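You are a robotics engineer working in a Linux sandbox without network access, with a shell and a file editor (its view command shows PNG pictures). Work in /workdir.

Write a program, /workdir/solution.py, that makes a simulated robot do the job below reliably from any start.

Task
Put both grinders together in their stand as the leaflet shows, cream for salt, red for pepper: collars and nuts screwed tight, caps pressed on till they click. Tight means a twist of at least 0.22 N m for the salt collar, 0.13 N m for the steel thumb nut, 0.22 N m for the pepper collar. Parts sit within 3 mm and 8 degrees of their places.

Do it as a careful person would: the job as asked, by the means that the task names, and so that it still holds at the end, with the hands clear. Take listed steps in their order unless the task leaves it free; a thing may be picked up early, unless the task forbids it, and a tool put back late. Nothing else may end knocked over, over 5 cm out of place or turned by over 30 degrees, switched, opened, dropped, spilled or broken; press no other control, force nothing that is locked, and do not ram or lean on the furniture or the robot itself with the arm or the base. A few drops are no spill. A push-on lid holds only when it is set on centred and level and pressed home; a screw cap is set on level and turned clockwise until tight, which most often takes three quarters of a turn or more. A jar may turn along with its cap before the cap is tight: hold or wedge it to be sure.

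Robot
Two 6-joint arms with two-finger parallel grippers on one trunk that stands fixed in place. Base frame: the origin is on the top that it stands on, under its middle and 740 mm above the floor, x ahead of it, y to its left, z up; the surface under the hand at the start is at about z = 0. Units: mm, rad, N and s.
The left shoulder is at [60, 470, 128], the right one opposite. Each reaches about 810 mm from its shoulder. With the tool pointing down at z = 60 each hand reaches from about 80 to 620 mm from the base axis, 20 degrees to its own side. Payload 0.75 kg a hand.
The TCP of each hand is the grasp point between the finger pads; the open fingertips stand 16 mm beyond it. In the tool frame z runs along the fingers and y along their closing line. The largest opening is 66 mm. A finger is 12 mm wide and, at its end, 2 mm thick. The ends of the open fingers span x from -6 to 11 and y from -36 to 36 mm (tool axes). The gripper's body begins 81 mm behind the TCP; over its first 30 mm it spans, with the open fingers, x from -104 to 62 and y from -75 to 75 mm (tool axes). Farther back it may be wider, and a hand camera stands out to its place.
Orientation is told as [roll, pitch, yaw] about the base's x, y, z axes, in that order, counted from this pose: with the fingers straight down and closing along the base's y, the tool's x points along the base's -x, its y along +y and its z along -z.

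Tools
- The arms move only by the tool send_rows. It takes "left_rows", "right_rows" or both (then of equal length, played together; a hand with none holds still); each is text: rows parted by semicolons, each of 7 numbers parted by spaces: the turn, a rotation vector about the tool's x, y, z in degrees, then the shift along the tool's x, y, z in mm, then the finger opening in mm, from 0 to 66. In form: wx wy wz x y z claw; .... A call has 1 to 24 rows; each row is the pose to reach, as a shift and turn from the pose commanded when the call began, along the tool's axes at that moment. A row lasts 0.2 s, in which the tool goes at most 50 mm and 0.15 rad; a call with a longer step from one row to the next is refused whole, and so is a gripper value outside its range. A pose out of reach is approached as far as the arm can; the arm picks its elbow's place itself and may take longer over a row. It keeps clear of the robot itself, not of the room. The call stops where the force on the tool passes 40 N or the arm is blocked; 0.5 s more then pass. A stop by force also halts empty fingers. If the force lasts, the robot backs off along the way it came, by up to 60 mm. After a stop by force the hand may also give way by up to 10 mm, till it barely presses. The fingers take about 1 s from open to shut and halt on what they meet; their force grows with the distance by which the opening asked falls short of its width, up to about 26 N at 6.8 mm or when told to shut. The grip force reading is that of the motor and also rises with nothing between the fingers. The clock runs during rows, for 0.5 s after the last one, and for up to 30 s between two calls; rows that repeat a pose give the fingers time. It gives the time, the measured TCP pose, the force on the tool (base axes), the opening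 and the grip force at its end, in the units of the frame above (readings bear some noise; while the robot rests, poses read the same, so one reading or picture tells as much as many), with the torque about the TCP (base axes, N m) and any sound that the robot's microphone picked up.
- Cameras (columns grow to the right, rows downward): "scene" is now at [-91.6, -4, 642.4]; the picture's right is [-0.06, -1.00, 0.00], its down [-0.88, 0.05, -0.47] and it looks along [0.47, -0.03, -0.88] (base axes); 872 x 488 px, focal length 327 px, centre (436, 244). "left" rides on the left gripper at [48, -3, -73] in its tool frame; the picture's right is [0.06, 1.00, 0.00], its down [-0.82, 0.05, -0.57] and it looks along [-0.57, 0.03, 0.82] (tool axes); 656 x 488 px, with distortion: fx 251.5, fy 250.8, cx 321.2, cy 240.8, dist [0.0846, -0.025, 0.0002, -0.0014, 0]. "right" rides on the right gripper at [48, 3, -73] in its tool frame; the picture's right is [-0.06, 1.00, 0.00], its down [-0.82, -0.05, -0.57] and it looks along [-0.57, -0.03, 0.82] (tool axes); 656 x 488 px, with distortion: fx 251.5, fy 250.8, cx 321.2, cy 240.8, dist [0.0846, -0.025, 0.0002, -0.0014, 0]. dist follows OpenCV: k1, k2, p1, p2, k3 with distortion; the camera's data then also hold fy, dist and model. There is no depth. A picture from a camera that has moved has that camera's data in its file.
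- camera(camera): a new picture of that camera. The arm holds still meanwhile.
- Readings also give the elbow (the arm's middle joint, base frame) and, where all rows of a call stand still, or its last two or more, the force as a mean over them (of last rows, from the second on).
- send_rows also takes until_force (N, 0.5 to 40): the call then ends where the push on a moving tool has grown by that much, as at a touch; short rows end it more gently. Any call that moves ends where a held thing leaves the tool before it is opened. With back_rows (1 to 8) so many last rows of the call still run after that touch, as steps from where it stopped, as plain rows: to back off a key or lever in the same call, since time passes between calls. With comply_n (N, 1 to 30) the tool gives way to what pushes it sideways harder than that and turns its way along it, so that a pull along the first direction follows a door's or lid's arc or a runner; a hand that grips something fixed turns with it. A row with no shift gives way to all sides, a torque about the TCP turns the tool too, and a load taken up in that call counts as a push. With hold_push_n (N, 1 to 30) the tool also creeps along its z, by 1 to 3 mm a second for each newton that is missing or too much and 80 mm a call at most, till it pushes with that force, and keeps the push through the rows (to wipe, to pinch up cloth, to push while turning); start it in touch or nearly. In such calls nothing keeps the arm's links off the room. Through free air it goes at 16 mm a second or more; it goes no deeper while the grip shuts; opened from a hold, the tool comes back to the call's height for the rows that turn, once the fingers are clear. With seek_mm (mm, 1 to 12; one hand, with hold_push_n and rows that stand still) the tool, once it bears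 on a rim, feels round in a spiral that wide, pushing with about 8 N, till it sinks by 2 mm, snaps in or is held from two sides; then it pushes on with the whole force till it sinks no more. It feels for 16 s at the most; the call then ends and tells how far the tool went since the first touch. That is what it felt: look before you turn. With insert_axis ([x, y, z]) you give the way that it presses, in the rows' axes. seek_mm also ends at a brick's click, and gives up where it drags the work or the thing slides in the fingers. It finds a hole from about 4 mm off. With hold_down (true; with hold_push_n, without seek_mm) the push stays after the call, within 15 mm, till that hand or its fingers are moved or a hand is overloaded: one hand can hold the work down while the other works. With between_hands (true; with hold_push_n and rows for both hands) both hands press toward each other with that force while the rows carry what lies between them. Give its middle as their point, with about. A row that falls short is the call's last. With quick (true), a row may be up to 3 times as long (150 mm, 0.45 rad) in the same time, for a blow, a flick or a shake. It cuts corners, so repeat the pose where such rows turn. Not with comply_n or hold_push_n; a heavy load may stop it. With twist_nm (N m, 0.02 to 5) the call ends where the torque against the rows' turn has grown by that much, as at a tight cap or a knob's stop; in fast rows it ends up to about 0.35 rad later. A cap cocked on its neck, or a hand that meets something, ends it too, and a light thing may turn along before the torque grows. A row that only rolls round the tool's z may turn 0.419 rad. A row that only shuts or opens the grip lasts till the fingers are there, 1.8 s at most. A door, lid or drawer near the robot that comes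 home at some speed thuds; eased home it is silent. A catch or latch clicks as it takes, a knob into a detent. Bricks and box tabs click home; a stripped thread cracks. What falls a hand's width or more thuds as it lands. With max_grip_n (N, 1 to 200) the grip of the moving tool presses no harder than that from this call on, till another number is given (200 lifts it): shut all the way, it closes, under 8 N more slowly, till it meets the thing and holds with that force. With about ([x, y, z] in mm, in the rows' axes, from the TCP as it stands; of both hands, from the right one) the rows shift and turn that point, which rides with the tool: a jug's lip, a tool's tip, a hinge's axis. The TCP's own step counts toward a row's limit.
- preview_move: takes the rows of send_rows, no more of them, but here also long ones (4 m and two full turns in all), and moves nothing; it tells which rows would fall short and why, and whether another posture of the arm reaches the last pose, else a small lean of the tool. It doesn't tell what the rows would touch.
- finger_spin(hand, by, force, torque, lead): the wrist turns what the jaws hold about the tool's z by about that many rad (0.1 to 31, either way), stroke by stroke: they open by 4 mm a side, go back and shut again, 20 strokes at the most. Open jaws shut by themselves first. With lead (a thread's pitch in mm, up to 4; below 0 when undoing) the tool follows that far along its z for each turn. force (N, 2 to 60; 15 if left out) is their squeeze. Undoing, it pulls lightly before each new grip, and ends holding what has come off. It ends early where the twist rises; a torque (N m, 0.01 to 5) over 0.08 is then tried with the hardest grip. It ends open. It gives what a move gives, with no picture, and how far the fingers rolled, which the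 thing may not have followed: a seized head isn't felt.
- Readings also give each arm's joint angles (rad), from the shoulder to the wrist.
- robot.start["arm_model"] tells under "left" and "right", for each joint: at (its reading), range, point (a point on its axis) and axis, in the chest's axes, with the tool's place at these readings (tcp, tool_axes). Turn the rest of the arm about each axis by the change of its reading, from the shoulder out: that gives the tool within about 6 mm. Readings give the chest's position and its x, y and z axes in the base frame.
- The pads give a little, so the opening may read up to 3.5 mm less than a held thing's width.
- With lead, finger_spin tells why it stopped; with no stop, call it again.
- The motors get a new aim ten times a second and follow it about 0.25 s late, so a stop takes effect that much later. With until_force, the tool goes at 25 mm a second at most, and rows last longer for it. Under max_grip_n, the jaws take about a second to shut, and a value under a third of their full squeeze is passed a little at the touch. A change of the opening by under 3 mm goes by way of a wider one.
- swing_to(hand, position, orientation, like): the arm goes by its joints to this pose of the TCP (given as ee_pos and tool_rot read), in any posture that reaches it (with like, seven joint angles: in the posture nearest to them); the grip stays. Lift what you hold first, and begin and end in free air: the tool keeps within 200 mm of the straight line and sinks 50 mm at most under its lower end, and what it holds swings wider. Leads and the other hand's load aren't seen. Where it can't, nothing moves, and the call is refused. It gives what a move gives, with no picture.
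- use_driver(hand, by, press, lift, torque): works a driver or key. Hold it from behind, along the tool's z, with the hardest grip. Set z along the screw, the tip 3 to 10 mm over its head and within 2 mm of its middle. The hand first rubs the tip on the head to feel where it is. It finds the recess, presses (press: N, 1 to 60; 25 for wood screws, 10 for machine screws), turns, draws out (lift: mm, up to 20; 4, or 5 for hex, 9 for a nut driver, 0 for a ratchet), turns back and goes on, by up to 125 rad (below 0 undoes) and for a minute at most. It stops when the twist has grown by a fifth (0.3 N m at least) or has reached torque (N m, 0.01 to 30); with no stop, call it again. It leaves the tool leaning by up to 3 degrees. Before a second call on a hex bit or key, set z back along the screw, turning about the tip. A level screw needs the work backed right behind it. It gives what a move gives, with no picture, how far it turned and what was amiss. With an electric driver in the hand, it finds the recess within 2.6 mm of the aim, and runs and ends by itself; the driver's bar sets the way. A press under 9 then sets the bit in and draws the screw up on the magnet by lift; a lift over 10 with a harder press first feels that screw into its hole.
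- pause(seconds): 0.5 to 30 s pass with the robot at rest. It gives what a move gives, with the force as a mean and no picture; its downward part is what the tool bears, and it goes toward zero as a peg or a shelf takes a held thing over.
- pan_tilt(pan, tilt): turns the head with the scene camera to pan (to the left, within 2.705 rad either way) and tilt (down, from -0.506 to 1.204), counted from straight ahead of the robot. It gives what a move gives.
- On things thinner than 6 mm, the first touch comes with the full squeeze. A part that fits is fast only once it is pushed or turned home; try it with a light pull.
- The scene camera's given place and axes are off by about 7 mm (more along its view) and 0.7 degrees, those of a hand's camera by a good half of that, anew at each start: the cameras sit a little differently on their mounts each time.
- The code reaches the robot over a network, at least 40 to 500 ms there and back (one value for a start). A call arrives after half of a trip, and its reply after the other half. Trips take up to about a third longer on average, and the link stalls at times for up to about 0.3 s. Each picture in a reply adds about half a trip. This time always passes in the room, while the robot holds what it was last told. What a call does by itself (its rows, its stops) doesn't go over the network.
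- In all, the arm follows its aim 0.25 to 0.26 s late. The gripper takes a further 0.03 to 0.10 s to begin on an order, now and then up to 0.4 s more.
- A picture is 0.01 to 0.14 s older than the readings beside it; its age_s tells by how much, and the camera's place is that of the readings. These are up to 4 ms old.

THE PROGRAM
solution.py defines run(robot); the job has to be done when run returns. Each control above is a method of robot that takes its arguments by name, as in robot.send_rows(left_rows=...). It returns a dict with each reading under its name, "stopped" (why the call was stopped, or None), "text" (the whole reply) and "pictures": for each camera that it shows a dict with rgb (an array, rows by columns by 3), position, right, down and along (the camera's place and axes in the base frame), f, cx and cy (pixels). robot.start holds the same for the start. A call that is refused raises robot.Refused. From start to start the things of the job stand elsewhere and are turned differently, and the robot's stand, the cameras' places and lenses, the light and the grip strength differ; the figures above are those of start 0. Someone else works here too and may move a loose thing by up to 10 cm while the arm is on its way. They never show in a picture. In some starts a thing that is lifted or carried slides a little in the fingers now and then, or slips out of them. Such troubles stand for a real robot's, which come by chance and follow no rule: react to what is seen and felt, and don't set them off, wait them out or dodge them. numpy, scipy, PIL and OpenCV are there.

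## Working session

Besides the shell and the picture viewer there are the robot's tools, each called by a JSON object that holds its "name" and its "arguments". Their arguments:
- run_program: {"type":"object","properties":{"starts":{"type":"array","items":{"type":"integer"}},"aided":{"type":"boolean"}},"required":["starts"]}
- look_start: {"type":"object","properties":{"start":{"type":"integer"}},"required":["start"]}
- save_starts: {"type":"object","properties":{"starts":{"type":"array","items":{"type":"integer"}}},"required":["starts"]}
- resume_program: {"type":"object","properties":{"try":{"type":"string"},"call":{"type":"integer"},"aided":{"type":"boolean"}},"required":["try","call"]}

Start 0 reads:
time: 0.0
left_ee_pos: [286.0, 37.7, 261.4]
left_tool_rot: [0.014, 0.007, -0.005]
left_ft_force: [-0.6, 0.3, 0.1]
left_torque: [0.0, -0.01, 0.02]
left_grip_width: 66.0
left_grip_force: 0.0
left_joint angles: [1.089, 0.576, 0.0, 0.604, 0.002, 1.977, 1.084]
left_elbow: [158.9, 281.0, 347.1]
right_ee_pos: [346.2, -280.9, 213.5]
right_tool_rot: [-0.009, 0.012, 0.002]
right_ft_force: [0.2, 0.0, -0.3]
right_torque: [0.01, 0.03, 0.02]
right_grip_width: 66.0
right_grip_force: 0.0
right_joint angles: [0.585, -0.042, 0.0, 1.67, 0.0, 1.531, 0.581]
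right_elbow: [98.9, -444.0, 430.1]
chest position: [-0.0, 0.0, 128.0]
chest axes: [[1.0, 0.0, 0.0], [0.0, 1.0, 0.0], [0.0, 0.0, 1.0]]
head pan, tilt: [-0.058, 1.077]
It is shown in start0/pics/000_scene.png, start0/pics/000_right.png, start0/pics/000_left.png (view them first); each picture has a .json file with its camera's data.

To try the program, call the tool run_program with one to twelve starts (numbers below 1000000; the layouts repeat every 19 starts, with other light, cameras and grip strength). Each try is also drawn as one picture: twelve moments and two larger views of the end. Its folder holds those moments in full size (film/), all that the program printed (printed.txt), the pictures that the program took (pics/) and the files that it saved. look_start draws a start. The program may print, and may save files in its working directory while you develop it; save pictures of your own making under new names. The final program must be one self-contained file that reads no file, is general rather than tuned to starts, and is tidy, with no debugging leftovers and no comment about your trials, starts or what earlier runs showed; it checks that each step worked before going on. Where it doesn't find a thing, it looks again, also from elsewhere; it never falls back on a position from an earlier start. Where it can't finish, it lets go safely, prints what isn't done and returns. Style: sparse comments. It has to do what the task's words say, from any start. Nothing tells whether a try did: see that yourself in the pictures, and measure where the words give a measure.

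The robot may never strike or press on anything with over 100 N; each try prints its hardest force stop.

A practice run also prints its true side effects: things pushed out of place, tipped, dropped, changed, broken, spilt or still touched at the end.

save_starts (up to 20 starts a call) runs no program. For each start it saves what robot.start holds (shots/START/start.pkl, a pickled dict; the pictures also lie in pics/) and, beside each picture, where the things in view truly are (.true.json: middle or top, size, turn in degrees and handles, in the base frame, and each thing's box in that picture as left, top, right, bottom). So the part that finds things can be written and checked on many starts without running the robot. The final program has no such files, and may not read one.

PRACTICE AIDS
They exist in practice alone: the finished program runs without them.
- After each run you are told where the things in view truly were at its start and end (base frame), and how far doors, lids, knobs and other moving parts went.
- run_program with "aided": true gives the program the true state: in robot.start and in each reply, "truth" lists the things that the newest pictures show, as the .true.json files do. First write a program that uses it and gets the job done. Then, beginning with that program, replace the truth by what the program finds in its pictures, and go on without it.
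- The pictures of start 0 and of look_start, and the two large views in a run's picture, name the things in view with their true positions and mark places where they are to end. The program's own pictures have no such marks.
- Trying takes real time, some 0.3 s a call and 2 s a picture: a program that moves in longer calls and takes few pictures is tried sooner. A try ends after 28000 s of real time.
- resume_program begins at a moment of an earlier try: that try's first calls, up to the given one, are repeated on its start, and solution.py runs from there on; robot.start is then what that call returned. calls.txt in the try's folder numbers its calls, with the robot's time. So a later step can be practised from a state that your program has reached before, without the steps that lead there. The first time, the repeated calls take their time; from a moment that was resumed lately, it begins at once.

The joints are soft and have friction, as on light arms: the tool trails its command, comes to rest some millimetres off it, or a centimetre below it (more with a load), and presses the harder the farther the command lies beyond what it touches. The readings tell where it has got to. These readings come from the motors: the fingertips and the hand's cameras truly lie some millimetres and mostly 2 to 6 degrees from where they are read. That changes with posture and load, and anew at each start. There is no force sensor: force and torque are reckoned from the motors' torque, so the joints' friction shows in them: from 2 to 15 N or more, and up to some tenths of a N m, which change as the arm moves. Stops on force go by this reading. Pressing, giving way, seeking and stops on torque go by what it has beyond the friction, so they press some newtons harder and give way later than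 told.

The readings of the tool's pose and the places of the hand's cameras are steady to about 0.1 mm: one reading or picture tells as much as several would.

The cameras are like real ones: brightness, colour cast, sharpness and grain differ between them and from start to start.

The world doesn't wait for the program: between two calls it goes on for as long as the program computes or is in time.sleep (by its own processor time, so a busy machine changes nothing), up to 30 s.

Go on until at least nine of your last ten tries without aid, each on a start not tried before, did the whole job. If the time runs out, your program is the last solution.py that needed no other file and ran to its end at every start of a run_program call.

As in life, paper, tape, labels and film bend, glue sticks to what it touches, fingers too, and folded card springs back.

```bash
cd /workdir; ls -laR . | head -50; cat start0/pics/*.json; nproc; free -g; python3 -V
```

```text
.:
total 16
drwxr-xr-x  4 agent agent 4096 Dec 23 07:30 .
drwxr-xr-x 22 root  root  4096 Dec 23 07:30 ..
drwxr-xr-x  2 agent agent 4096 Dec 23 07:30 pics
drwxr-xr-x  3 agent agent 4096 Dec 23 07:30 start0

./pics:
total 8
drwxr-xr-x 2 agent agent 4096 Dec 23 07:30 .
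drwxr-xr-x 4 agent agent 4096 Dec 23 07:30 ..

./start0:
total 12
drwxr-xr-x 3 agent agent 4096 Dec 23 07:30 .
drwxr-xr-x 4 agent agent 4096 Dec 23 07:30 ..
drwxr-xr-x 2 agent agent 4096 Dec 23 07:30 pics

./start0/pics:
total 1380
drwxr-xr-x 2 agent agent   4096 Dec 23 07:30 .
drwxr-xr-x 3 agent agent   4096 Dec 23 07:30 ..
-rw-r--r-- 1 agent agent    271 Jan  1  1970 000_left.json
-rw-r--r-- 1 agent agent 364630 Jan  1  1970 000_left.png
-rw-r--r-- 1 agent agent    274 Jan  1  1970 000_right.json
-rw-r--r-- 1 agent agent 412273 Jan  1  1970 000_right.png
-rw-r--r-- 1 agent agent    195 Jan  1  1970 000_scene.json
-rw-r--r-- 1 agent agent 607351 Jan  1  1970 000_scene.png
{"position": [239.0, 33.2, 335.2], "right": [-0.0562, 0.9983, 0.0164], "down": [0.8214, 0.037, 0.5691], "along": [0.5676, 0.0454, -0.8221], "f": 251.5, "cx": 321.2, "cy": 240.8, "fy": 250.8, "dist": [0.0846, -0.025, 0.0002, -0.0014, 0], "model": "radial", "age_s": 0.019}{"position": [299.5, -277.8, 286.1], "right": [0.0561, 0.9984, -0.0077], "down": [0.8244, -0.042, 0.5644], "along": [0.5632, -0.038, -0.8254], "f": 251.5, "cx": 321.2, "cy": 240.8, "fy": 250.8, "dist": [0.0846, -0.025, 0.0002, -0.0014, 0], "model": "radial", "age_s": 0.042}{"position": [-91.6, -4.0, 642.4], "right": [-0.0575, -0.9983, 0.0], "down": [-0.8793, 0.0507, -0.4737], "along": [0.4729, -0.0273, -0.8807], "f": 327.4, "cx": 436.0, "cy": 244.0, "age_s": 0.019}2
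               total        used        free      shared  buff/cache   available
Mem:               3           0           3           0           0           3
Swap:              0           0           0
Python 3.13.15
```

View /workdir/start0/pics/000_scene.png

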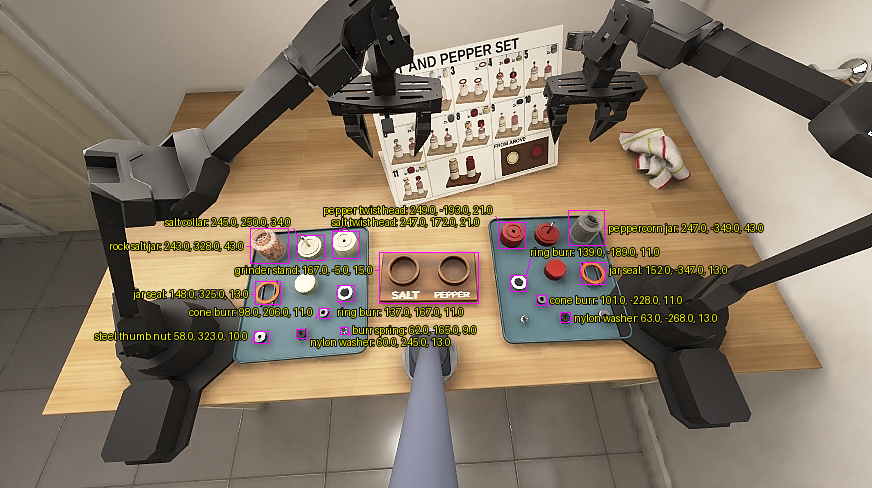

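View /workdir/start0/pics/000_right.png

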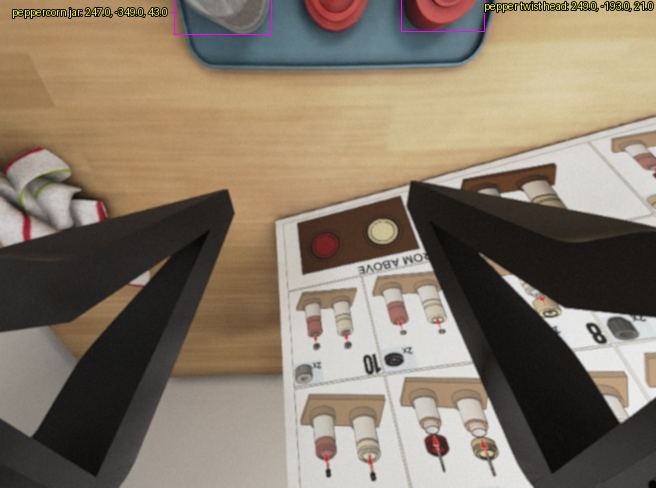

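View /workdir/start0/pics/000_left.png

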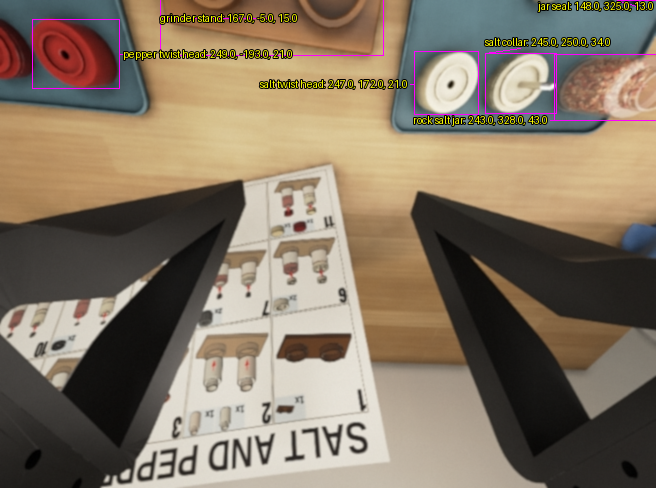

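{"name": "save_starts", "arguments": {"starts": [0,1,2,3,4,5,6,7,8,9,10,11,12,13,14,15,16,17,18]}}

```text
shots/0: start.pkl, pics/000_scene.true.json, pics/000_right.true.json, pics/000_left.true.json
shots/1: start.pkl, pics/000_scene.true.json, pics/000_right.true.json, pics/000_left.true.json
shots/2: start.pkl, pics/000_scene.true.json, pics/000_right.true.json, pics/000_left.true.json
shots/3: start.pkl, pics/000_scene.true.json, pics/000_right.true.json, pics/000_left.true.json
shots/4: start.pkl, pics/000_scene.true.json, pics/000_right.true.json, pics/000_left.true.json
shots/5: start.pkl, pics/000_scene.true.json, pics/000_right.true.json, pics/000_left.true.json
shots/6: start.pkl, pics/000_scene.true.json, pics/000_right.true.json, pics/000_left.true.json
shots/7: start.pkl, pics/000_scene.true.json, pics/000_right.true.json, pics/000_left.true.json
shots/8: start.pkl, pics/000_scene.true.json, pics/000_right.true.json, pics/000_left.true.json
shots/9: start.pkl, pics/000_scene.true.json, pics/000_right.true.json, pics/000_left.true.json
shots/10: start.pkl, pics/000_scene.true.json, pics/000_right.true.json, pics/000_left.true.json
shots/11: start.pkl, pics/000_scene.true.json, pics/000_right.true.json, pics/000_left.true.json
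shots/12: start.pkl, pics/000_scene.true.json, pics/000_right.true.json, pics/000_left.true.json
shots/13: start.pkl, pics/000_scene.true.json, pics/000_right.true.json, pics/000_left.true.json
shots/14: start.pkl, pics/000_scene.true.json, pics/000_right.true.json, pics/000_left.true.json
shots/15: start.pkl, pics/000_scene.true.json, pics/000_right.true.json, pics/000_left.true.json
shots/16: start.pkl, pics/000_scene.true.json, pics/000_right.true.json, pics/000_left.true.json
shots/17: start.pkl, pics/000_scene.true.json, pics/000_right.true.json, pics/000_left.true.json
shots/18: start.pkl, pics/000_scene.true.json, pics/000_right.true.json, pics/000_left.true.json
```

{"name": "look_start", "arguments": {"start": 1}}

```text
time: 0.0
left_ee_pos: [288.4, -2.3, 211.6]
left_tool_rot: [0.014, 0.007, -0.004]
left_ft_force: [-0.3, 1.0, -0.1]
left_torque: [0.0, -0.02, -0.01]
left_grip_width: 66.0
left_grip_force: 0.1
left_joint angles: [1.121, 0.737, 0.0, 0.492, 0.002, 1.93, 1.117]
left_elbow: [167.0, 249.1, 310.0]
right_ee_pos: [333.1, -332.8, 288.9]
right_tool_rot: [-0.005, 0.01, 0.002]
right_ft_force: [-0.2, 0.3, -0.5]
right_torque: [0.01, 0.02, 0.0]
right_grip_width: 66.0
right_grip_force: 0.1
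right_joint angles: [0.466, -0.154, 0.0, 1.539, 0.0, 1.768, 0.463]
right_elbow: [72.0, -463.9, 434.1]
chest position: [-0.0, -0.0, 128.0]
chest axes: [[1.0, 0.0004, 0.0], [-0.0004, 1.0, 0.0], [0.0, 0.0, 1.0]]
head pan, tilt: [-0.056, 1.063]
pictures: runs/002_start1/pics/000_scene.png, runs/002_start1/pics/000_right.png, runs/002_start1/pics/000_left.png
```

```bash
cd /workdir; cat shots/0/pics/000_scene.true.json; echo; cat shots/0/pics/000_left.true.json; python3 -c "
import pickle
d=pickle.load(open('shots/0/start.pkl','rb'))
for k,v in d.items():
    if k=='pictures':
        for c,p in v.items(): print(c,{a:(b if a!='rgb' else b.shape) for a,b in p.items()})
    else: print(k,':',v)
"; pip list 2>/dev/null
```

```text
{"time_s": 0.0, "things": [{"name": "grinder stand", "centre": [167.0, -5.0, 15.0], "size": [200.0, 110.0, 30.0], "yaw": -93.0, "tilt": 0, "foot_top_z": [0.0, 30.0], "box": [379, 252, 478, 303]}, {"name": "rock salt jar", "centre": [243.0, 328.0, 43.0], "size": [52.0, 52.0, 78.0], "yaw": -88.0, "tilt": 0, "foot_top_z": [4.0, 82.0], "box": [250, 228, 288, 263]}, {"name": "jar seal", "centre": [148.0, 325.0, 13.0], "size": [47.0, 47.0, 4.0], "yaw": -88.0, "tilt": 0, "foot_top_z": [11.0, 15.0], "box": [255, 281, 280, 304]}, {"name": "burr spring", "centre": [62.0, 165.0, 9.0], "size": [11.0, 11.0, 10.0], "yaw": -88.0, "tilt": 0, "foot_top_z": [4.0, 14.0], "box": [340, 327, 348, 334]}, {"name": "ring burr", "centre": [137.0, 167.0, 11.0], "size": [29.0, 29.0, 13.0], "yaw": -88.0, "tilt": 0, "foot_top_z": [4.0, 17.0], "box": [337, 285, 354, 301]}, {"name": "cone burr", "centre": [98.0, 206.0, 11.0], "size": [16.0, 16.0, 14.0], "yaw": -88.0, "tilt": 0, "foot_top_z": [4.0, 18.0], "box": [319, 308, 329, 318]}, {"name": "salt twist head", "centre": [247.0, 172.0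, 21.0], "size": [50.0, 51.0, 34.0], "yaw": -88.0, "tilt": 0, "foot_top_z": [4.0, 39.0], "box": [332, 231, 359, 258]}, {"name": "nylon washer", "centre": [60.0, 245.0, 13.0], "size": [17.0, 17.0, 4.0], "yaw": -88.0, "tilt": 0, "foot_top_z": [11.0, 15.0], "box": [296, 329, 306, 338]}, {"name": "peppercorn jar", "centre": [247.0, -349.0, 43.0], "size": [52.0, 52.0, 78.0], "yaw": -91.0, "tilt": 0, "foot_top_z": [4.0, 82.0], "box": [568, 210, 604, 245]}, {"name": "jar seal", "centre": [152.0, -347.0, 13.0], "size": [47.0, 47.0, 4.0], "yaw": -91.0, "tilt": 0, "foot_top_z": [11.0, 15.0], "box": [580, 262, 605, 284]}, {"name": "ring burr", "centre": [139.0, -189.0, 11.0], "size": [29.0, 29.0, 13.0], "yaw": -91.0, "tilt": 0, "foot_top_z": [4.0, 17.0], "box": [510, 275, 526, 291]}, {"name": "cone burr", "centre": [101.0, -228.0, 11.0], "size": [16.0, 16.0, 14.0], "yaw": -91.0, "tilt": 0, "foot_top_z": [4.0, 18.0], "box": [536, 295, 546, 305]}, {"name": "pepper twist head", "centre": [249.0, -193.0, 21.0], "size": [50.0, 51.0, 34.0], "yaw": -91.0, "tilt": 0, "foot_top_z": [4.0, 39.0], "box": [499, 222, 525, 248]}, {"name": "nylon washer", "centre": [63.0, -268.0, 13.0], "size": [17.0, 17.0, 4.0], "yaw": -91.0, "tilt": 0, "foot_top_z": [11.0, 15.0], "box": [560, 312, 570, 322]}, {"name": "salt collar", "centre": [245.0, 250.0, 34.0], "size": [51.0, 51.0, 61.0], "yaw": -88.0, "tilt": 0, "foot_top_z": [4.0, 65.0], "box": [297, 235, 324, 260]}, {"name": "steel thumb nut", "centre": [58.0, 323.0, 10.0], "size": [20.0, 21.0, 11.0], "yaw": -88.0, "tilt": 0, "foot_top_z": [4.0, 15.0], "box": [254, 331, 268, 343]}]}
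{"time_s": 0.0, "things": [{"name": "grinder stand", "centre": [167.0, -5.0, 15.0], "size": [200.0, 110.0, 30.0], "yaw": -93.0, "tilt": 0, "foot_top_z": [0.0, 30.0], "box": [160, -15, 383, 55]}, {"name": "rock salt jar", "centre": [243.0, 328.0, 43.0], "size": [52.0, 52.0, 78.0], "yaw": -88.0, "tilt": 0, "foot_top_z": [4.0, 82.0], "box": [554, 54, 664, 120]}, {"name": "jar seal", "centre": [148.0, 325.0, 13.0], "size": [47.0, 47.0, 4.0], "yaw": -88.0, "tilt": 0, "foot_top_z": [11.0, 15.0], "box": [617, -14, 655, 0]}, {"name": "burr spring", "centre": [62.0, 165.0, 9.0], "size": [11.0, 11.0, 10.0], "yaw": -88.0, "tilt": 0, "foot_top_z": [4.0, 14.0]}, {"name": "ring burr", "centre": [137.0, 167.0, 11.0], "size": [29.0, 29.0, 13.0], "yaw": -88.0, "tilt": 0, "foot_top_z": [4.0, 17.0]}, {"name": "cone burr", "centre": [98.0, 206.0, 11.0], "size": [16.0, 16.0, 14.0], "yaw": -88.0, "tilt": 0, "foot_top_z": [4.0, 18.0]}, {"name": "salt twist head", "centre": [247.0, 172.0, 21.0], "size": [50.0, 51.0, 34.0], "yaw": -88.0, "tilt": 0, "foot_top_z": [4.0, 39.0], "box": [414, 51, 478, 114]}, {"name": "nylon washer", "centre": [60.0, 245.0, 13.0], "size": [17.0, 17.0, 4.0], "yaw": -88.0, "tilt": 0, "foot_top_z": [11.0, 15.0]}, {"name": "peppercorn jar", "centre": [247.0, -349.0, 43.0], "size": [52.0, 52.0, 78.0], "yaw": -91.0, "tilt": 0, "foot_top_z": [4.0, 82.0]}, {"name": "jar seal", "centre": [152.0, -347.0, 13.0], "size": [47.0, 47.0, 4.0], "yaw": -91.0, "tilt": 0, "foot_top_z": [11.0, 15.0]}, {"name": "ring burr", "centre": [139.0, -189.0, 11.0], "size": [29.0, 29.0, 13.0], "yaw": -91.0, "tilt": 0, "foot_top_z": [4.0, 17.0]}, {"name": "cone burr", "centre": [101.0, -228.0, 11.0], "size": [16.0, 16.0, 14.0], "yaw": -91.0, "tilt": 0, "foot_top_z": [4.0, 18.0]}, {"name": "pepper twist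 head", "centre": [249.0, -193.0, 21.0], "size": [50.0, 51.0, 34.0], "yaw": -91.0, "tilt": 0, "foot_top_z": [4.0, 39.0], "box": [32, 19, 119, 88]}, {"name": "nylon washer", "centre": [63.0, -268.0, 13.0], "size": [17.0, 17.0, 4.0], "yaw": -91.0, "tilt": 0, "foot_top_z": [11.0, 15.0]}, {"name": "salt collar", "centre": [245.0, 250.0, 34.0], "size": [51.0, 51.0, 61.0], "yaw": -88.0, "tilt": 0, "foot_top_z": [4.0, 65.0], "box": [485, 53, 556, 113]}, {"name": "steel thumb nut", "centre": [58.0, 323.0, 10.0], "size": [20.0, 21.0, 11.0], "yaw": -88.0, "tilt": 0, "foot_top_z": [4.0, 15.0]}]}stopped : None
text : time: 0.0
left_ee_pos: [286.0, 37.7, 261.4]
left_tool_rot: [0.014, 0.007, -0.005]
left_ft_force: [-0.6, 0.3, 0.1]
left_torque: [0.0, -0.01, 0.02]
left_grip_width: 66.0
left_grip_force: 0.0
left_joint angles: [1.089, 0.576, 0.0, 0.604, 0.002, 1.977, 1.084]
left_elbow: [158.9, 281.0, 347.1]
right_ee_pos: [346.2, -280.9, 213.5]
right_tool_rot: [-0.009, 0.012, 0.002]
right_ft_force: [0.2, 0.0, -0.3]
right_torque: [0.01, 0.03, 0.02]
right_grip_width: 66.0
right_grip_force: 0.0
right_joint angles: [0.585, -0.042, 0.0, 1.67, 0.0, 1.531, 0.581]
right_elbow: [98.9, -444.0, 430.1]
chest position: [-0.0, 0.0, 128.0]
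chest axes: [[1.0, 0.0, 0.0], [0.0, 1.0, 0.0], [0.0, 0.0, 1.0]]
head pan, tilt: [-0.058, 1.077]
time : 0.0
left_ee_pos : [286.0, 37.7, 261.4]
left_tool_rot : [0.014, 0.007, -0.005]
left_ft_force : [-0.6, 0.3, 0.1]
left_torque : [0.0, -0.01, 0.02]
left_grip_width : 66.0
left_grip_force : 0.0
left_joint angles : [1.089, 0.576, 0.0, 0.604, 0.002, 1.977, 1.084]
left_elbow : [158.9, 281.0, 347.1]
right_ee_pos : [346.2, -280.9, 213.5]
right_tool_rot : [-0.009, 0.012, 0.002]
right_ft_force : [0.2, 0.0, -0.3]
right_torque : [0.01, 0.03, 0.02]
right_grip_width : 66.0
right_grip_force : 0.0
right_joint angles : [0.585, -0.042, 0.0, 1.67, 0.0, 1.531, 0.581]
right_elbow : [98.9, -444.0, 430.1]
chest position : [-0.0, 0.0, 128.0]
chest axes : [[1.0, 0.0, 0.0], [0.0, 1.0, 0.0], [0.0, 0.0, 1.0]]
head pan, tilt : [-0.058, 1.077]
scene {'position': array([-91.6,  -4. , 642.4]), 'right': array([-0.0575, -0.9983,  0.    ]), 'down': array([-0.8793,  0.0507, -0.4737]), 'along': array([ 0.4729, -0.0273, -0.8807]), 'f': 327.4, 'cx': 436.0, 'cy': 244.0, 'age_s': 0.019, 'rgb': (488, 872, 3)}
right {'position': array([ 299.5, -277.8,  286.1]), 'right': array([ 0.0561,  0.9984, -0.0077]), 'down': array([ 0.8244, -0.042 ,  0.5644]), 'along': array([ 0.5632, -0.038 , -0.8254]), 'f': 251.5, 'cx': 321.2, 'cy': 240.8, 'fy': 250.8, 'dist': array([ 0.0846, -0.025 ,  0.0002, -0.0014,  0.    ]), 'model': 'radial', 'age_s': 0.042, 'rgb': (488, 656, 3)}
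left {'position': array([239. ,  33.2, 335.2]), 'right': array([-0.0562,  0.9983,  0.0164]), 'down': array([0.8214, 0.037 , 0.5691]), 'along': array([ 0.5676,  0.0454, -0.8221]), 'f': 251.5, 'cx': 321.2, 'cy': 240.8, 'fy': 250.8, 'dist': array([ 0.0846, -0.025 ,  0.0002, -0.0014,  0.    ]), 'model': 'radial', 'age_s': 0.019, 'rgb': (488, 656, 3)}
arm_model : {'left': {'at': [1.08926, 0.57666, 0.0, 0.60441, 0.00087, 1.97693, 1.08402], 'range': [[-3.05433, 3.05433], [-1.81514, 1.22173], [0.0, 0.0], [0.03491, 3.10669], [-3.05433, 3.05433], [-1.8326, 2.19911], [-3.05433, 3.05433]], 'point': [[60.0, 470.0, -48.0], [60.0, 470.0, 0.0], [60.0, 470.0, 0.0], [158.9, 280.8, 219.1], [244.6, 116.8, 295.0], [287.4, 34.8, 333.0], [286.5, 36.3, 228.3]], 'axis': [[0.0, 0.0, -1.0], [0.8863, 0.4631, 0.0], [0.0, 0.0, 0.0], [0.8863, 0.4631, 0.0], [-0.4284, 0.8198, -0.3799], [0.8864, 0.4628, -0.0009], [0.0084, -0.0142, 0.9999]], 'slides': [False, False, False, False, False, False, False], 'tcp': [285.8, 37.7, 133.3], 'tool_axes': [[-1.0, 0.0047, 0.0077], [0.0048, 0.9999, 0.0141], [-0.0076, 0.0142, -0.9999]]}, 'right': {'at': [0.58434, -0.04224, 0.0, 1.66976, 0.0, 1.5303, 0.58085], 'range': [[-3.05433, 3.05433], [-1.81514, 1.22173], [0.0, 0.0], [0.03491, 3.10669], [-3.05433, 3.05433], [-1.8326, 2.19911], [-3.05433, 3.05433]], 'point': [[60.0, -470.0, -48.0], [60.0, -470.0, 0.0], [60.0, -470.0, 0.0], [99.0, -444.2, 302.3], [265.6, -334.0, 291.0], [348.9, -279.0, 285.3], [347.5, -279.9, 180.6]], 'axis': [[0.0, 0.0, 1.0], [-0.5516, 0.8341, 0.0], [0.0, 0.0, 0.0], [-0.5516, 0.8341, 0.0], [0.8328, 0.5507, -0.0566], [-0.5516, 0.8341, 0.0], [-0.0134, -0.0088, -0.9999]], 'slides': [False, False, False, False, False, False, False], 'tcp': [346.3, -280.7, 85.6], 'tool_axes': [[-0.9999, -0.0026, 0.0127],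 [-0.0027, 1.0, -0.0088], [-0.0126, -0.0088, -0.9999]]}}
```

View /workdir/runs/002_start1/pics/000_scene.png

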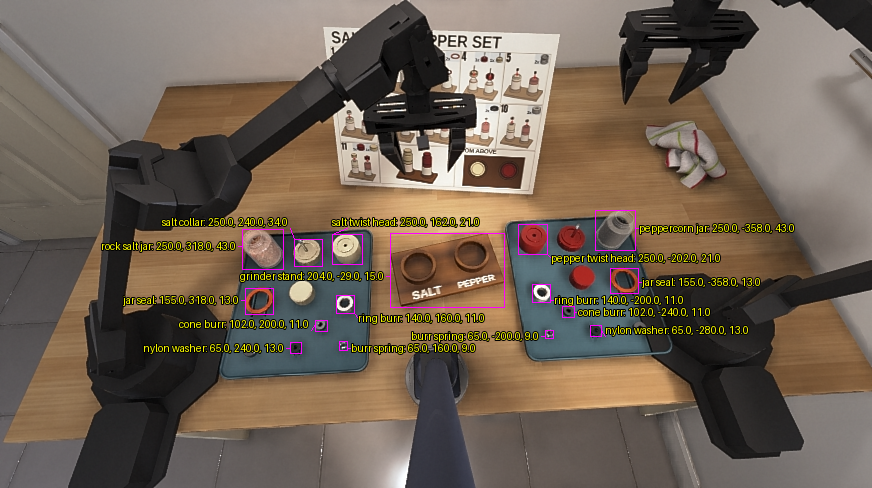

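```bash
cd /workdir; python3 -c "
import json,pickle
for s in range(19):
    d=json.load(open(f'shots/{s}/pics/000_scene.true.json'))
    p=pickle.load(open(f'shots/{s}/start.pkl','rb'))
    print('--',s,p['left_ee_pos'],p['right_ee_pos'],p['head pan, tilt'],p['pictures']['scene']['position'],p['pictures']['scene']['f'],p['chest position'],p['arm_model']['left']['point'][0],p['arm_model']['right']['point'][0])
    print('; '.join(f\"{t['name']} {int(t['centre'][0])},{int(t['centre'][1])},{int(t['centre'][2])} y{int(t['yaw'])}\" for t in d['things']))
"
python3 -c "
from PIL import Image
ims=[Image.open(f'shots/{s}/pics/000_scene.png') for s in range(19)]
for k in range(3):
    W=Image.new('RGB',(872*2,488*3))
    for i in range(6):
        W.paste(ims[k*6+i+1],((i%2)*872,(i//2)*488))
    W.save(f'pics/all{k}.png')
"; python3 -c "import cv2,scipy,numpy;print(cv2.__version__,scipy.__version__,numpy.__version__)"; python3 -c "import matplotlib"
```

```text
-- 0 [286.0, 37.7, 261.4] [346.2, -280.9, 213.5] [-0.058, 1.077] [-91.6  -4.  642.4] 327.4 [-0.0, 0.0, 128.0] [60.0, 470.0, -48.0] [60.0, -470.0, -48.0]
grinder stand 167,-5,15 y-93; rock salt jar 243,328,43 y-88; jar seal 148,325,13 y-88; burr spring 62,165,9 y-88; ring burr 137,167,11 y-88; cone burr 98,206,11 y-88; salt twist head 247,172,21 y-88; nylon washer 60,245,13 y-88; peppercorn jar 247,-349,43 y-91; jar seal 152,-347,13 y-91; ring burr 139,-189,11 y-91; cone burr 101,-228,11 y-91; pepper twist head 249,-193,21 y-91; nylon washer 63,-268,13 y-91; salt collar 245,250,34 y-88; steel thumb nut 58,323,10 y-88
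-- 1 [288.4, -2.3, 211.6] [333.1, -332.8, 288.9] [-0.056, 1.063] [-90.5  -3.9 643.4] 368.1 [-0.0, -0.0, 128.0] [60.0, 470.0, -48.0] [60.0, -470.0, -48.0]
grinder stand 204,-29,15 y-79; rock salt jar 250,318,43 y-90; jar seal 155,318,13 y-90; burr spring 65,160,9 y-90; ring burr 140,160,11 y-90; cone burr 102,200,11 y-90; salt twist head 250,162,21 y-90; nylon washer 65,240,13 y-90; peppercorn jar 250,-358,43 y-90; jar seal 155,-358,13 y-90; burr spring 65,-200,9 y-90; ring burr 140,-200,11 y-90; cone burr 102,-240,11 y-90; pepper twist head 250,-202,21 y-90; nylon washer 65,-280,13 y-90; salt collar 250,240,34 y-90
-- 2 [396.5, 471.1, 283.5] [298.3, -333.0, 289.9] [-0.045, 1.031] [-88.2  -3.4 645.7] 329.0 [-0.0, 0.1, 127.9] [60.0, 470.0, -48.0] [60.0, -470.0, -48.0]
grinder stand 195,-18,15 y-106; rock salt jar 250,318,43 y-90; jar seal 155,318,13 y-90; burr spring 65,160,9 y-90; ring burr 140,160,11 y-90; cone burr 102,200,11 y-90; salt twist head 250,162,21 y-90; nylon washer 65,240,13 y-90; peppercorn jar 250,-353,43 y-90; jar seal 155,-353,13 y-90; burr spring 65,-194,9 y-90; ring burr 140,-195,11 y-90; cone burr 102,-235,11 y-90; pepper twist head 250,-197,21 y-90; nylon washer 65,-274,13 y-90; salt collar 250,240,34 y-90
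-- 3 [396.4, 470.7, 267.5] [380.4, -443.9, 272.7] [0.105, 1.012] [-87.2   7.6 647. ] 341.2 [0.0, -0.2, 128.1] [60.0, 470.0, -48.0] [60.0, -470.0, -48.0]
grinder stand 174,-14,15 y-77; rock salt jar 247,322,43 y-88; jar seal 152,319,13 y-88; burr spring 68,157,9 y-88; ring burr 142,160,11 y-88; cone burr 103,199,11 y-88; salt twist head 252,166,21 y-88; nylon washer 65,237,13 y-88; peppercorn jar 235,-353,43 y-90; jar seal 140,-354,13 y-90; burr spring 49,-197,9 y-90; ring burr 124,-196,11 y-90; cone burr 86,-236,11 y-90; pepper twist head 234,-197,21 y-90; nylon washer 50,-277,13 y-90; salt collar 250,244,34 y-88
-- 4 [349.7, 44.9, 211.4] [364.5, -285.5, 259.2] [-0.222, 1.201] [-102.6  -13.   634.5] 298.8 [-0.1, -0.1, 128.0] [60.0, 470.0, -48.0] [60.0, -470.0, -48.0]
grinder stand 187,-7,15 y-96; rock salt jar 250,318,43 y-90; jar seal 155,318,13 y-90; ring burr 140,160,11 y-90; cone burr 102,200,11 y-90; salt twist head 250,162,21 y-90; nylon washer 65,240,13 y-90; peppercorn jar 236,-349,43 y-92; jar seal 141,-346,13 y-92; ring burr 131,-187,11 y-92; cone burr 92,-226,11 y-92; pepper twist head 241,-193,21 y-92; nylon washer 53,-265,13 y-92; salt collar 250,240,34 y-90; steel thumb nut 65,318,10 y-90; salt dust cap 165,240,15 y-90
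-- 5 [349.3, 45.7, 211.4] [355.0, -334.1, 288.4] [-0.14, 1.138] [-96.8  -8.9 638.3] 291.1 [0.0, -0.1, 128.1] [60.0, 470.0, -48.0] [60.0, -470.0, -48.0]
grinder stand 192,-17,15 y-95; rock salt jar 241,309,43 y-93; jar seal 146,314,13 y-93; ring burr 122,158,11 y-93; cone burr 86,200,11 y-93; salt twist head 232,153,21 y-93; nylon washer 52,242,13 y-93; peppercorn jar 243,-355,43 y-94; jar seal 148,-348,13 y-94; ring burr 144,-190,11 y-94; cone burr 103,-227,11 y-94; pepper twist head 254,-199,21 y-94; nylon washer 64,-264,13 y-94; salt collar 236,231,34 y-93; steel thumb nut 56,319,10 y-93; salt dust cap 151,236,15 y-93
-- 6 [395.6, 471.2, 234.2] [351.9, -386.9, 238.5] [-0.075, 1.201] [-101.3   -4.3  634.6] 338.4 [-0.1, 0.1, 128.1] [60.0, 470.0, -48.0] [60.0, -470.0, -48.0]
grinder stand 135,-21,15 y-85; rock salt jar 244,304,43 y-93; jar seal 149,309,13 y-93; burr spring 51,155,9 y-93; ring burr 126,152,11 y-93; cone burr 90,194,11 y-93; salt twist head 236,148,21 y-93; nylon washer 55,235,13 y-93; peppercorn jar 230,-350,43 y-88; jar seal 135,-353,13 y-88; burr spring 40,-197,9 y-88; ring burr 115,-195,11 y-88; cone burr 78,-236,11 y-88; pepper twist head 225,-194,21 y-88; nylon washer 43,-277,13 y-88; salt collar 240,226,34 y-93
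-- 7 [350.3, 42.8, 211.1] [306.4, -283.6, 266.3] [-0.075, 1.162] [-98.2  -4.6 636.8] 296.9 [-0.0, 0.2, 128.0] [60.0, 470.0, -48.0] [60.0, -470.0, -48.0]
grinder stand 198,-12,15 y-90; rock salt jar 244,314,43 y-92; jar seal 149,318,13 y-92; ring burr 128,160,11 y-92; cone burr 91,202,11 y-92; salt twist head 238,158,21 y-92; nylon washer 56,243,13 y-92; peppercorn jar 249,-343,43 y-91; jar seal 154,-341,13 y-91; ring burr 141,-183,11 y-91; cone burr 103,-222,11 y-91; pepper twist head 251,-187,21 y-91; nylon washer 65,-262,13 y-91; salt collar 241,236,34 y-92; steel thumb nut 59,321,10 y-92; salt dust cap 156,239,15 y-92
-- 8 [287.9, -4.0, 211.1] [266.0, -322.6, 319.8] [-0.129, 1.147] [-97.4  -8.2 637.7] 300.8 [-0.1, 0.1, 128.2] [60.0, 470.0, -48.0] [60.0, -470.0, -48.0]
grinder stand 180,-20,15 y-90; rock salt jar 254,305,43 y-95; jar seal 159,312,13 y-95; ring burr 131,156,11 y-95; cone burr 97,199,11 y-95; salt twist head 241,149,21 y-95; nylon washer 63,242,13 y-95; peppercorn jar 235,-351,43 y-90; jar seal 140,-351,13 y-90; ring burr 125,-193,11 y-90; cone burr 87,-233,11 y-90; pepper twist head 235,-195,21 y-90; nylon washer 50,-273,13 y-90; salt collar 247,227,34 y-95; steel thumb nut 69,319,10 y-95; salt dust cap 163,234,15 y-95
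-- 9 [351.1, 31.0, 211.1] [344.4, -294.1, 272.2] [-0.061, 1.169] [-98.7  -3.8 636.5] 388.6 [0.1, 0.0, 128.1] [60.0, 470.0, -48.0] [60.0, -470.0, -48.0]
grinder stand 200,-4,15 y-91; rock salt jar 250,318,43 y-90; jar seal 155,318,13 y-90; burr spring 65,160,9 y-90; ring burr 140,160,11 y-90; cone burr 102,200,11 y-90; salt twist head 250,162,21 y-90; nylon washer 65,240,13 y-90; peppercorn jar 250,-358,43 y-90; jar seal 155,-358,13 y-90; burr spring 65,-200,9 y-90; ring burr 140,-200,11 y-90; cone burr 102,-240,11 y-90; pepper twist head 250,-202,21 y-90; nylon washer 65,-280,13 y-90; salt collar 250,240,34 y-90
-- 10 [396.1, 471.1, 245.3] [353.0, -388.1, 251.1] [0.01, 1.201] [-1.012e+02  5.000e-01  6.346e+02] 302.7 [-0.1, 0.0, 127.8] [60.0, 470.0, -48.0] [60.0, -470.0, -48.0]
grinder stand 180,-20,15 y-90; rock salt jar 246,313,43 y-88; jar seal 151,309,13 y-88; ring burr 143,151,11 y-88; cone burr 103,189,11 y-88; salt twist head 253,157,21 y-88; nylon washer 64,227,13 y-88; peppercorn jar 251,-342,43 y-88; jar seal 156,-347,13 y-88; ring burr 134,-189,11 y-88; cone burr 98,-231,11 y-88; pepper twist head 244,-187,21 y-88; nylon washer 62,-273,13 y-88; salt collar 249,235,34 y-88; steel thumb nut 61,305,10 y-88; salt dust cap 164,232,15 y-88
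-- 11 [288.7, -8.6, 211.6] [282.3, -309.2, 339.6] [-0.182, 1.201] [-102.1  -10.6  634.6] 370.6 [0.1, -0.1, 128.1] [60.0, 470.0, -48.0] [60.0, -470.0, -48.0]
grinder stand 180,-20,15 y-90; rock salt jar 242,305,43 y-88; jar seal 147,302,13 y-88; burr spring 61,141,9 y-88; ring burr 136,144,11 y-88; cone burr 97,182,11 y-88; salt twist head 246,149,21 y-88; nylon washer 59,221,13 y-88; peppercorn jar 239,-341,43 y-87; jar seal 144,-347,13 y-87; burr spring 45,-194,9 y-87; ring burr 120,-190,11 y-87; cone burr 84,-232,11 y-87; pepper twist head 230,-185,21 y-87; nylon washer 50,-274,13 y-87; salt collar 244,227,34 y-88
-- 12 [396.6, 469.7, 283.1] [373.9, -357.8, 288.4] [-0.264, 1.168] [-100.6  -16.1  636.5] 295.7 [-0.1, -0.0, 127.9] [60.0, 470.0, -48.0] [60.0, -470.0, -48.0]
grinder stand 154,-23,15 y-72; rock salt jar 244,311,43 y-93; jar seal 149,317,13 y-93; ring burr 125,160,11 y-93; cone burr 90,202,11 y-93; salt twist head 235,156,21 y-93; nylon washer 55,244,13 y-93; peppercorn jar 250,-358,43 y-90; jar seal 155,-358,13 y-90; ring burr 140,-200,11 y-90; cone burr 102,-240,11 y-90; pepper twist head 250,-202,21 y-90; nylon washer 65,-280,13 y-90; salt collar 240,233,34 y-93; steel thumb nut 59,322,10 y-93; salt dust cap 155,238,15 y-93
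-- 13 [288.3, 11.6, 211.2] [280.8, -310.5, 342.8] [-0.042, 1.201] [-101.1   -2.5  634.6] 335.6 [-0.1, 0.0, 128.1] [60.0, 470.0, -48.0] [60.0, -470.0, -48.0]
grinder stand 179,-14,15 y-93; rock salt jar 254,319,43 y-91; jar seal 159,321,13 y-91; burr spring 66,165,9 y-91; ring burr 141,163,11 y-91; cone burr 104,204,11 y-91; salt twist head 251,163,21 y-91; nylon washer 68,245,13 y-91; peppercorn jar 232,-349,43 y-92; jar seal 137,-346,13 y-92; ring burr 127,-188,11 y-92; cone burr 88,-226,11 y-92; pepper twist head 237,-193,21 y-92; nylon washer 49,-265,13 y-92; salt collar 253,241,34 y-91; steel thumb nut 69,323,10 y-91
-- 14 [287.3, 17.4, 211.2] [331.4, -379.2, 312.2] [-0.047, 1.136] [-96.1  -3.1 638.4] 347.0 [-0.1, -0.0, 128.0] [60.0, 470.0, -48.0] [60.0, -470.0, -48.0]
grinder stand 203,-26,15 y-83; rock salt jar 253,316,43 y-93; jar seal 158,321,13 y-93; burr spring 60,168,9 y-93; ring burr 135,164,11 y-93; cone burr 99,206,11 y-93; salt twist head 244,160,21 y-93; nylon washer 64,248,13 y-93; peppercorn jar 250,-358,43 y-90; jar seal 155,-358,13 y-90; burr spring 65,-200,9 y-90; ring burr 140,-200,11 y-90; cone burr 102,-240,11 y-90; pepper twist head 250,-202,21 y-90; nylon washer 65,-280,13 y-90; salt collar 249,238,34 y-93
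-- 15 [351.3, 33.5, 210.9] [447.9, -346.5, 213.1] [0.063, 1.201] [-101.2    3.7  634.5] 389.5 [0.1, -0.1, 128.0] [60.0, 470.0, -48.0] [60.0, -470.0, -48.0]
grinder stand 235,-10,15 y-80; rock salt jar 244,320,43 y-90; jar seal 149,319,13 y-90; burr spring 60,161,9 y-90; ring burr 135,161,11 y-90; cone burr 97,201,11 y-90; salt twist head 245,164,21 y-90; nylon washer 60,241,13 y-90; peppercorn jar 250,-358,43 y-90; jar seal 155,-358,13 y-90; burr spring 65,-200,9 y-90; ring burr 140,-200,11 y-90; cone burr 102,-240,11 y-90; pepper twist head 250,-202,21 y-90; nylon washer 65,-280,13 y-90; salt collar 245,242,34 y-90
-- 16 [287.7, 10.0, 211.2] [399.9, -432.2, 278.2] [-0.183, 1.136] [-97.1 -11.7 638.4] 373.8 [0.2, 0.0, 127.9] [60.0, 470.0, -48.0] [60.0, -470.0, -48.0]
grinder stand 180,-20,15 y-90; rock salt jar 243,310,43 y-90; jar seal 148,309,13 y-90; burr spring 59,151,9 y-90; ring burr 134,151,11 y-90; cone burr 95,191,11 y-90; salt twist head 244,154,21 y-90; nylon washer 58,231,13 y-90; peppercorn jar 255,-341,43 y-90; jar seal 160,-342,13 y-90; burr spring 69,-184,9 y-90; ring burr 144,-184,11 y-90; cone burr 106,-224,11 y-90; pepper twist head 254,-185,21 y-90; nylon washer 69,-264,13 y-90; salt collar 243,232,34 y-90
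-- 17 [396.6, 470.8, 286.1] [316.9, -273.4, 291.9] [-0.056, 1.201] [-101.2   -3.3  634.6] 385.1 [0.0, 0.1, 128.0] [60.0, 470.0, -48.0] [60.0, -470.0, -48.0]
grinder stand 233,-36,15 y-89; rock salt jar 250,318,43 y-90; jar seal 155,318,13 y-90; burr spring 65,160,9 y-90; ring burr 140,160,11 y-90; cone burr 102,200,11 y-90; salt twist head 250,162,21 y-90; nylon washer 65,240,13 y-90; peppercorn jar 250,-358,43 y-90; jar seal 155,-358,13 y-90; burr spring 65,-200,9 y-90; ring burr 140,-200,11 y-90; cone burr 102,-240,11 y-90; pepper twist head 250,-202,21 y-90; nylon washer 65,-280,13 y-90; salt collar 250,240,34 y-90
-- 18 [287.4, 19.2, 211.6] [318.1, -271.7, 285.5] [0.112, 1.107] [-94.1   7.4 640.4] 374.8 [-0.0, -0.1, 127.9] [60.0, 470.0, -48.0] [60.0, -470.0, -48.0]
grinder stand 180,-20,15 y-90; rock salt jar 246,301,43 y-94; jar seal 151,308,13 y-94; burr spring 50,157,9 y-94; ring burr 125,152,11 y-94; cone burr 90,194,11 y-94; salt twist head 234,146,21 y-94; nylon washer 56,237,13 y-94; peppercorn jar 244,-345,43 y-89; jar seal 149,-348,13 y-89; burr spring 55,-192,9 y-89; ring burr 130,-190,11 y-89; cone burr 93,-231,11 y-89; pepper twist head 240,-189,21 y-89; nylon washer 57,-272,13 y-89; salt collar 240,224,34 y-94
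4.12.0 1.16.1 2.3.5Traceback (most recent call last):
  File "<string>", line 1, in <module>
    import matplotlib
ModuleNotFoundError: No module named 'matplotlib'
```

View /workdir/pics/all0.png

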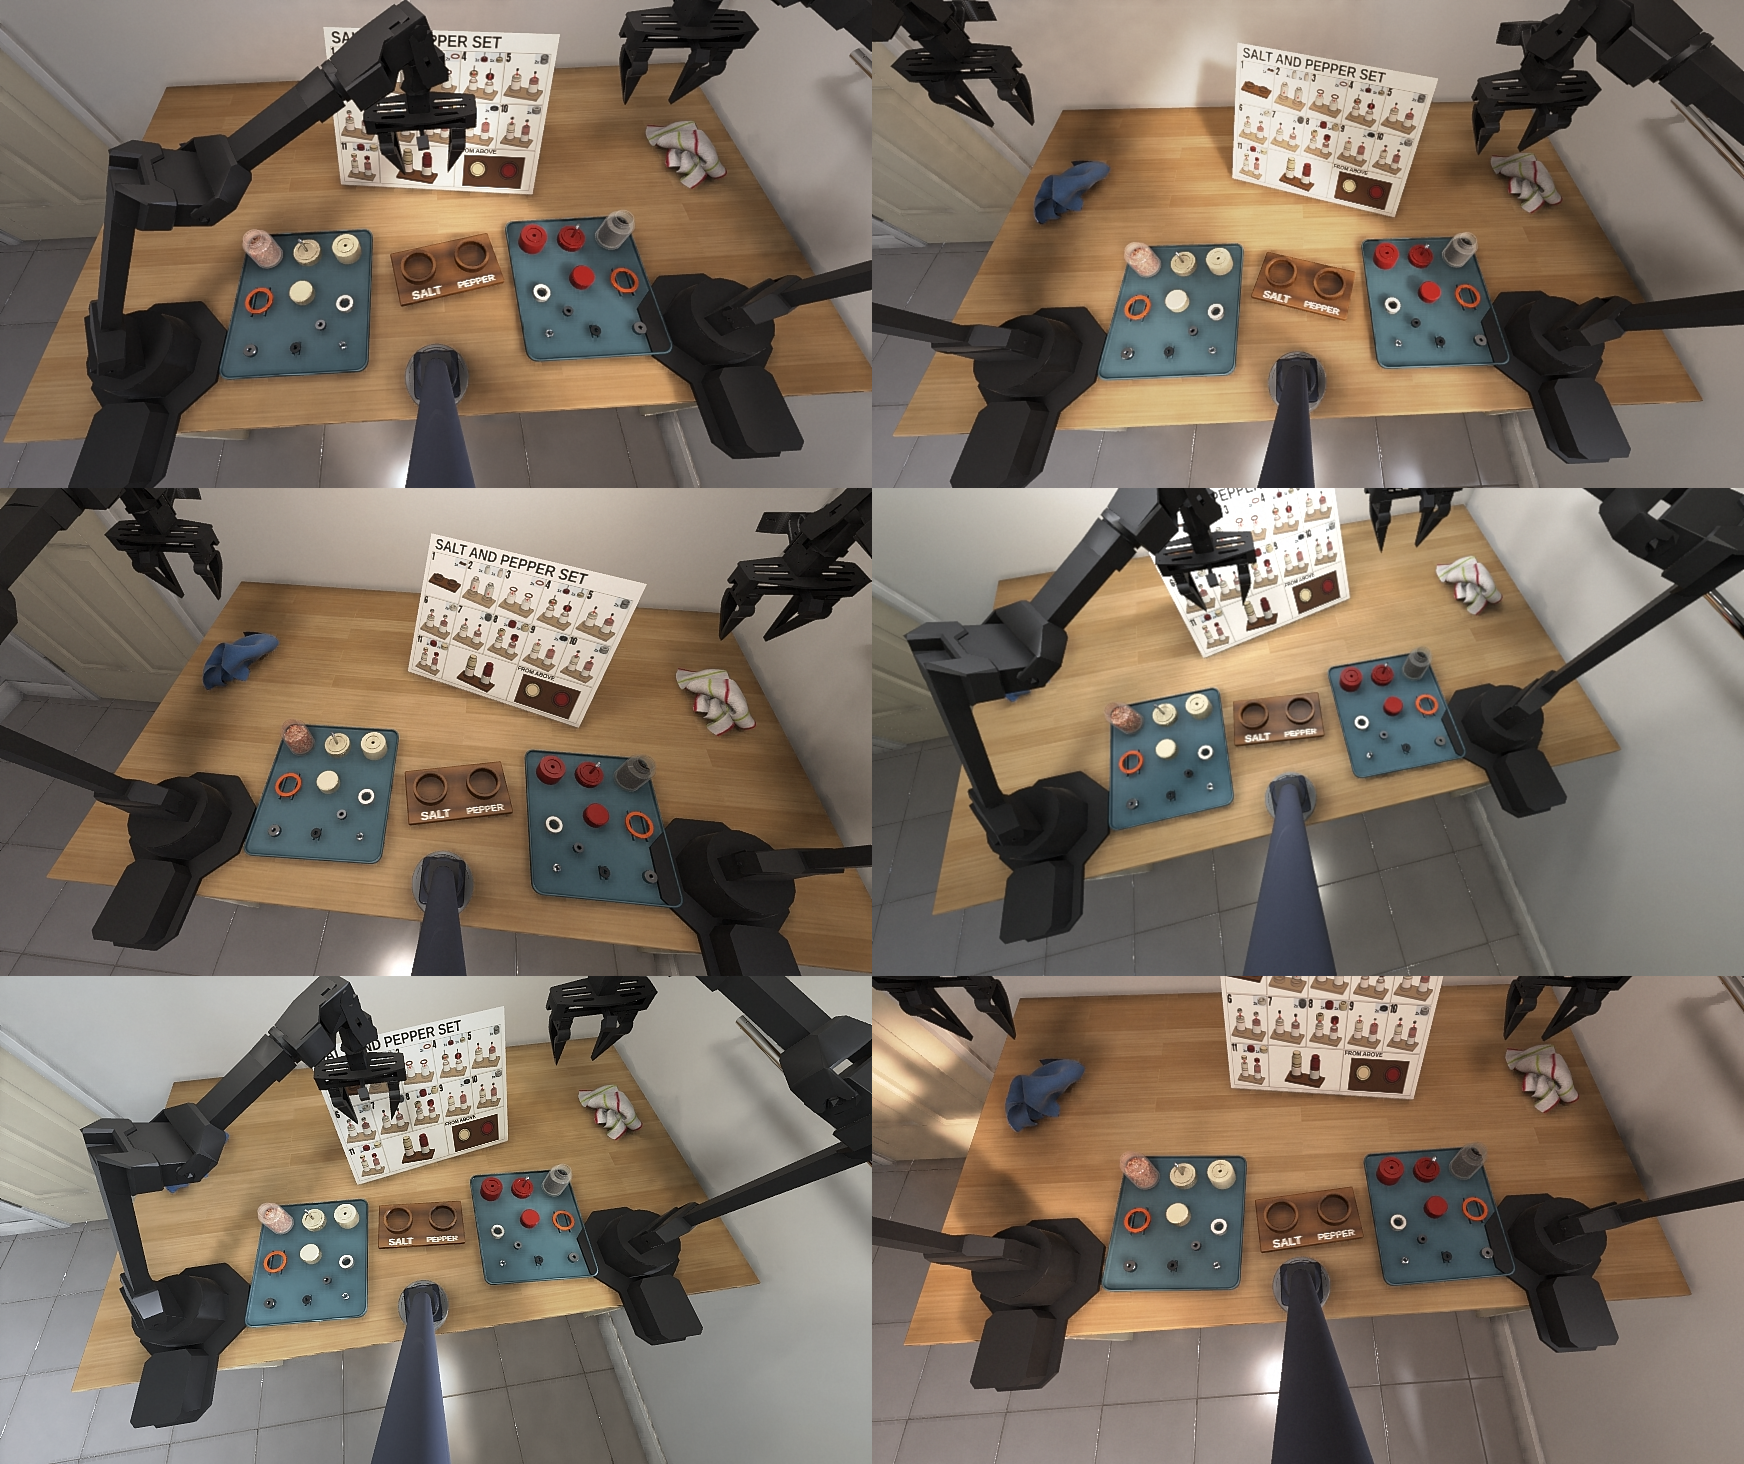

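```bash
cd /workdir; python3 -c "
import pickle,numpy as np
p=pickle.load(open('shots/2/start.pkl','rb'))['pictures']['scene']
def ray(u,v): return p['along']+p['right']*(u-p['cx'])/p['f']+p['down']*(v-p['cy'])/p['f']
def hit(u,v,z):
    d=ray(u,v); return p['position']+d*(z-p['position'][2])/d[2]
print(hit(359,184,0),hit(524,216,0))
for z in (150,200,230,260): print(z,hit(366,43,z),hit(566,78,z),np.linalg.norm(hit(366,43,z)-hit(566,78,z)))
print(np.linalg.norm(hit(359,184,0)-hit(524,216,0)))
"

```

```text
[486.22031325 168.18878607   0.        ] [ 366.66824088 -236.5451511     0.        ]
150 [864.77328722 146.90108359 150.        ] [ 679.32848912 -365.94891958  150.        ] 545.3484197142965
200 [768.64929214 131.74059503 200.        ] [ 601.90983983 -329.37953088  200.        ] 490.34050971688913
230 [710.97489509 122.64430189 230.        ] [ 555.45865025 -307.43789766  230.        ] 457.3357637184447
260 [653.30049804 113.54800875 260.        ] [ 509.00746067 -285.49626444  260.        ] 424.33101772000026
422.02163203958884
```

```bash
cd /workdir; cat > solution.py <<'EOF'
import numpy as np, cv2
from scipy.spatial.transform import Rotation as Rot
R0=np.diag([-1.,1,-1])
def rpy(R): return Rot.from_matrix(R@R0).as_euler('xyz')
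def mat(r): return Rot.from_euler('xyz',r).as_matrix()@R0
def run(robot):
    print([m for m in dir(robot) if not m.startswith('_')])
    yaw=np.arctan2(-0.283,0.959)
    R=mat([0,-np.radians(23),yaw])
    n=np.array([-0.813,0.24,0.53]); u=np.array([-0.283,-0.959,0]); w=np.cross(n,u); w*=np.sign(w[2])
    c=np.array([503,-60,130.])
    first=True
    for hand,cols in (('left',(-140,-20)),('right',(140,20))):
        for a in cols:
            for b in (110,20,-60):
                cam=c+u*a+w*b+n*165
                p=cam-R@np.array([48,0,-73.])
                try:
                    r=robot.swing_to(hand=hand,position=p.tolist(),orientation=rpy(R).tolist())
                    print(p,r['text'])
                    r=robot.camera(camera=hand)
                    if first: print(r.keys(), r['text']); first=False
                except robot.Refused as e: print('refused',p,e)
        s=1 if hand=='left' else -1
        robot.swing_to(hand=hand,position=[250,s*300,260],orientation=[0,0,0])
EOF
```

```text
(no output)
```

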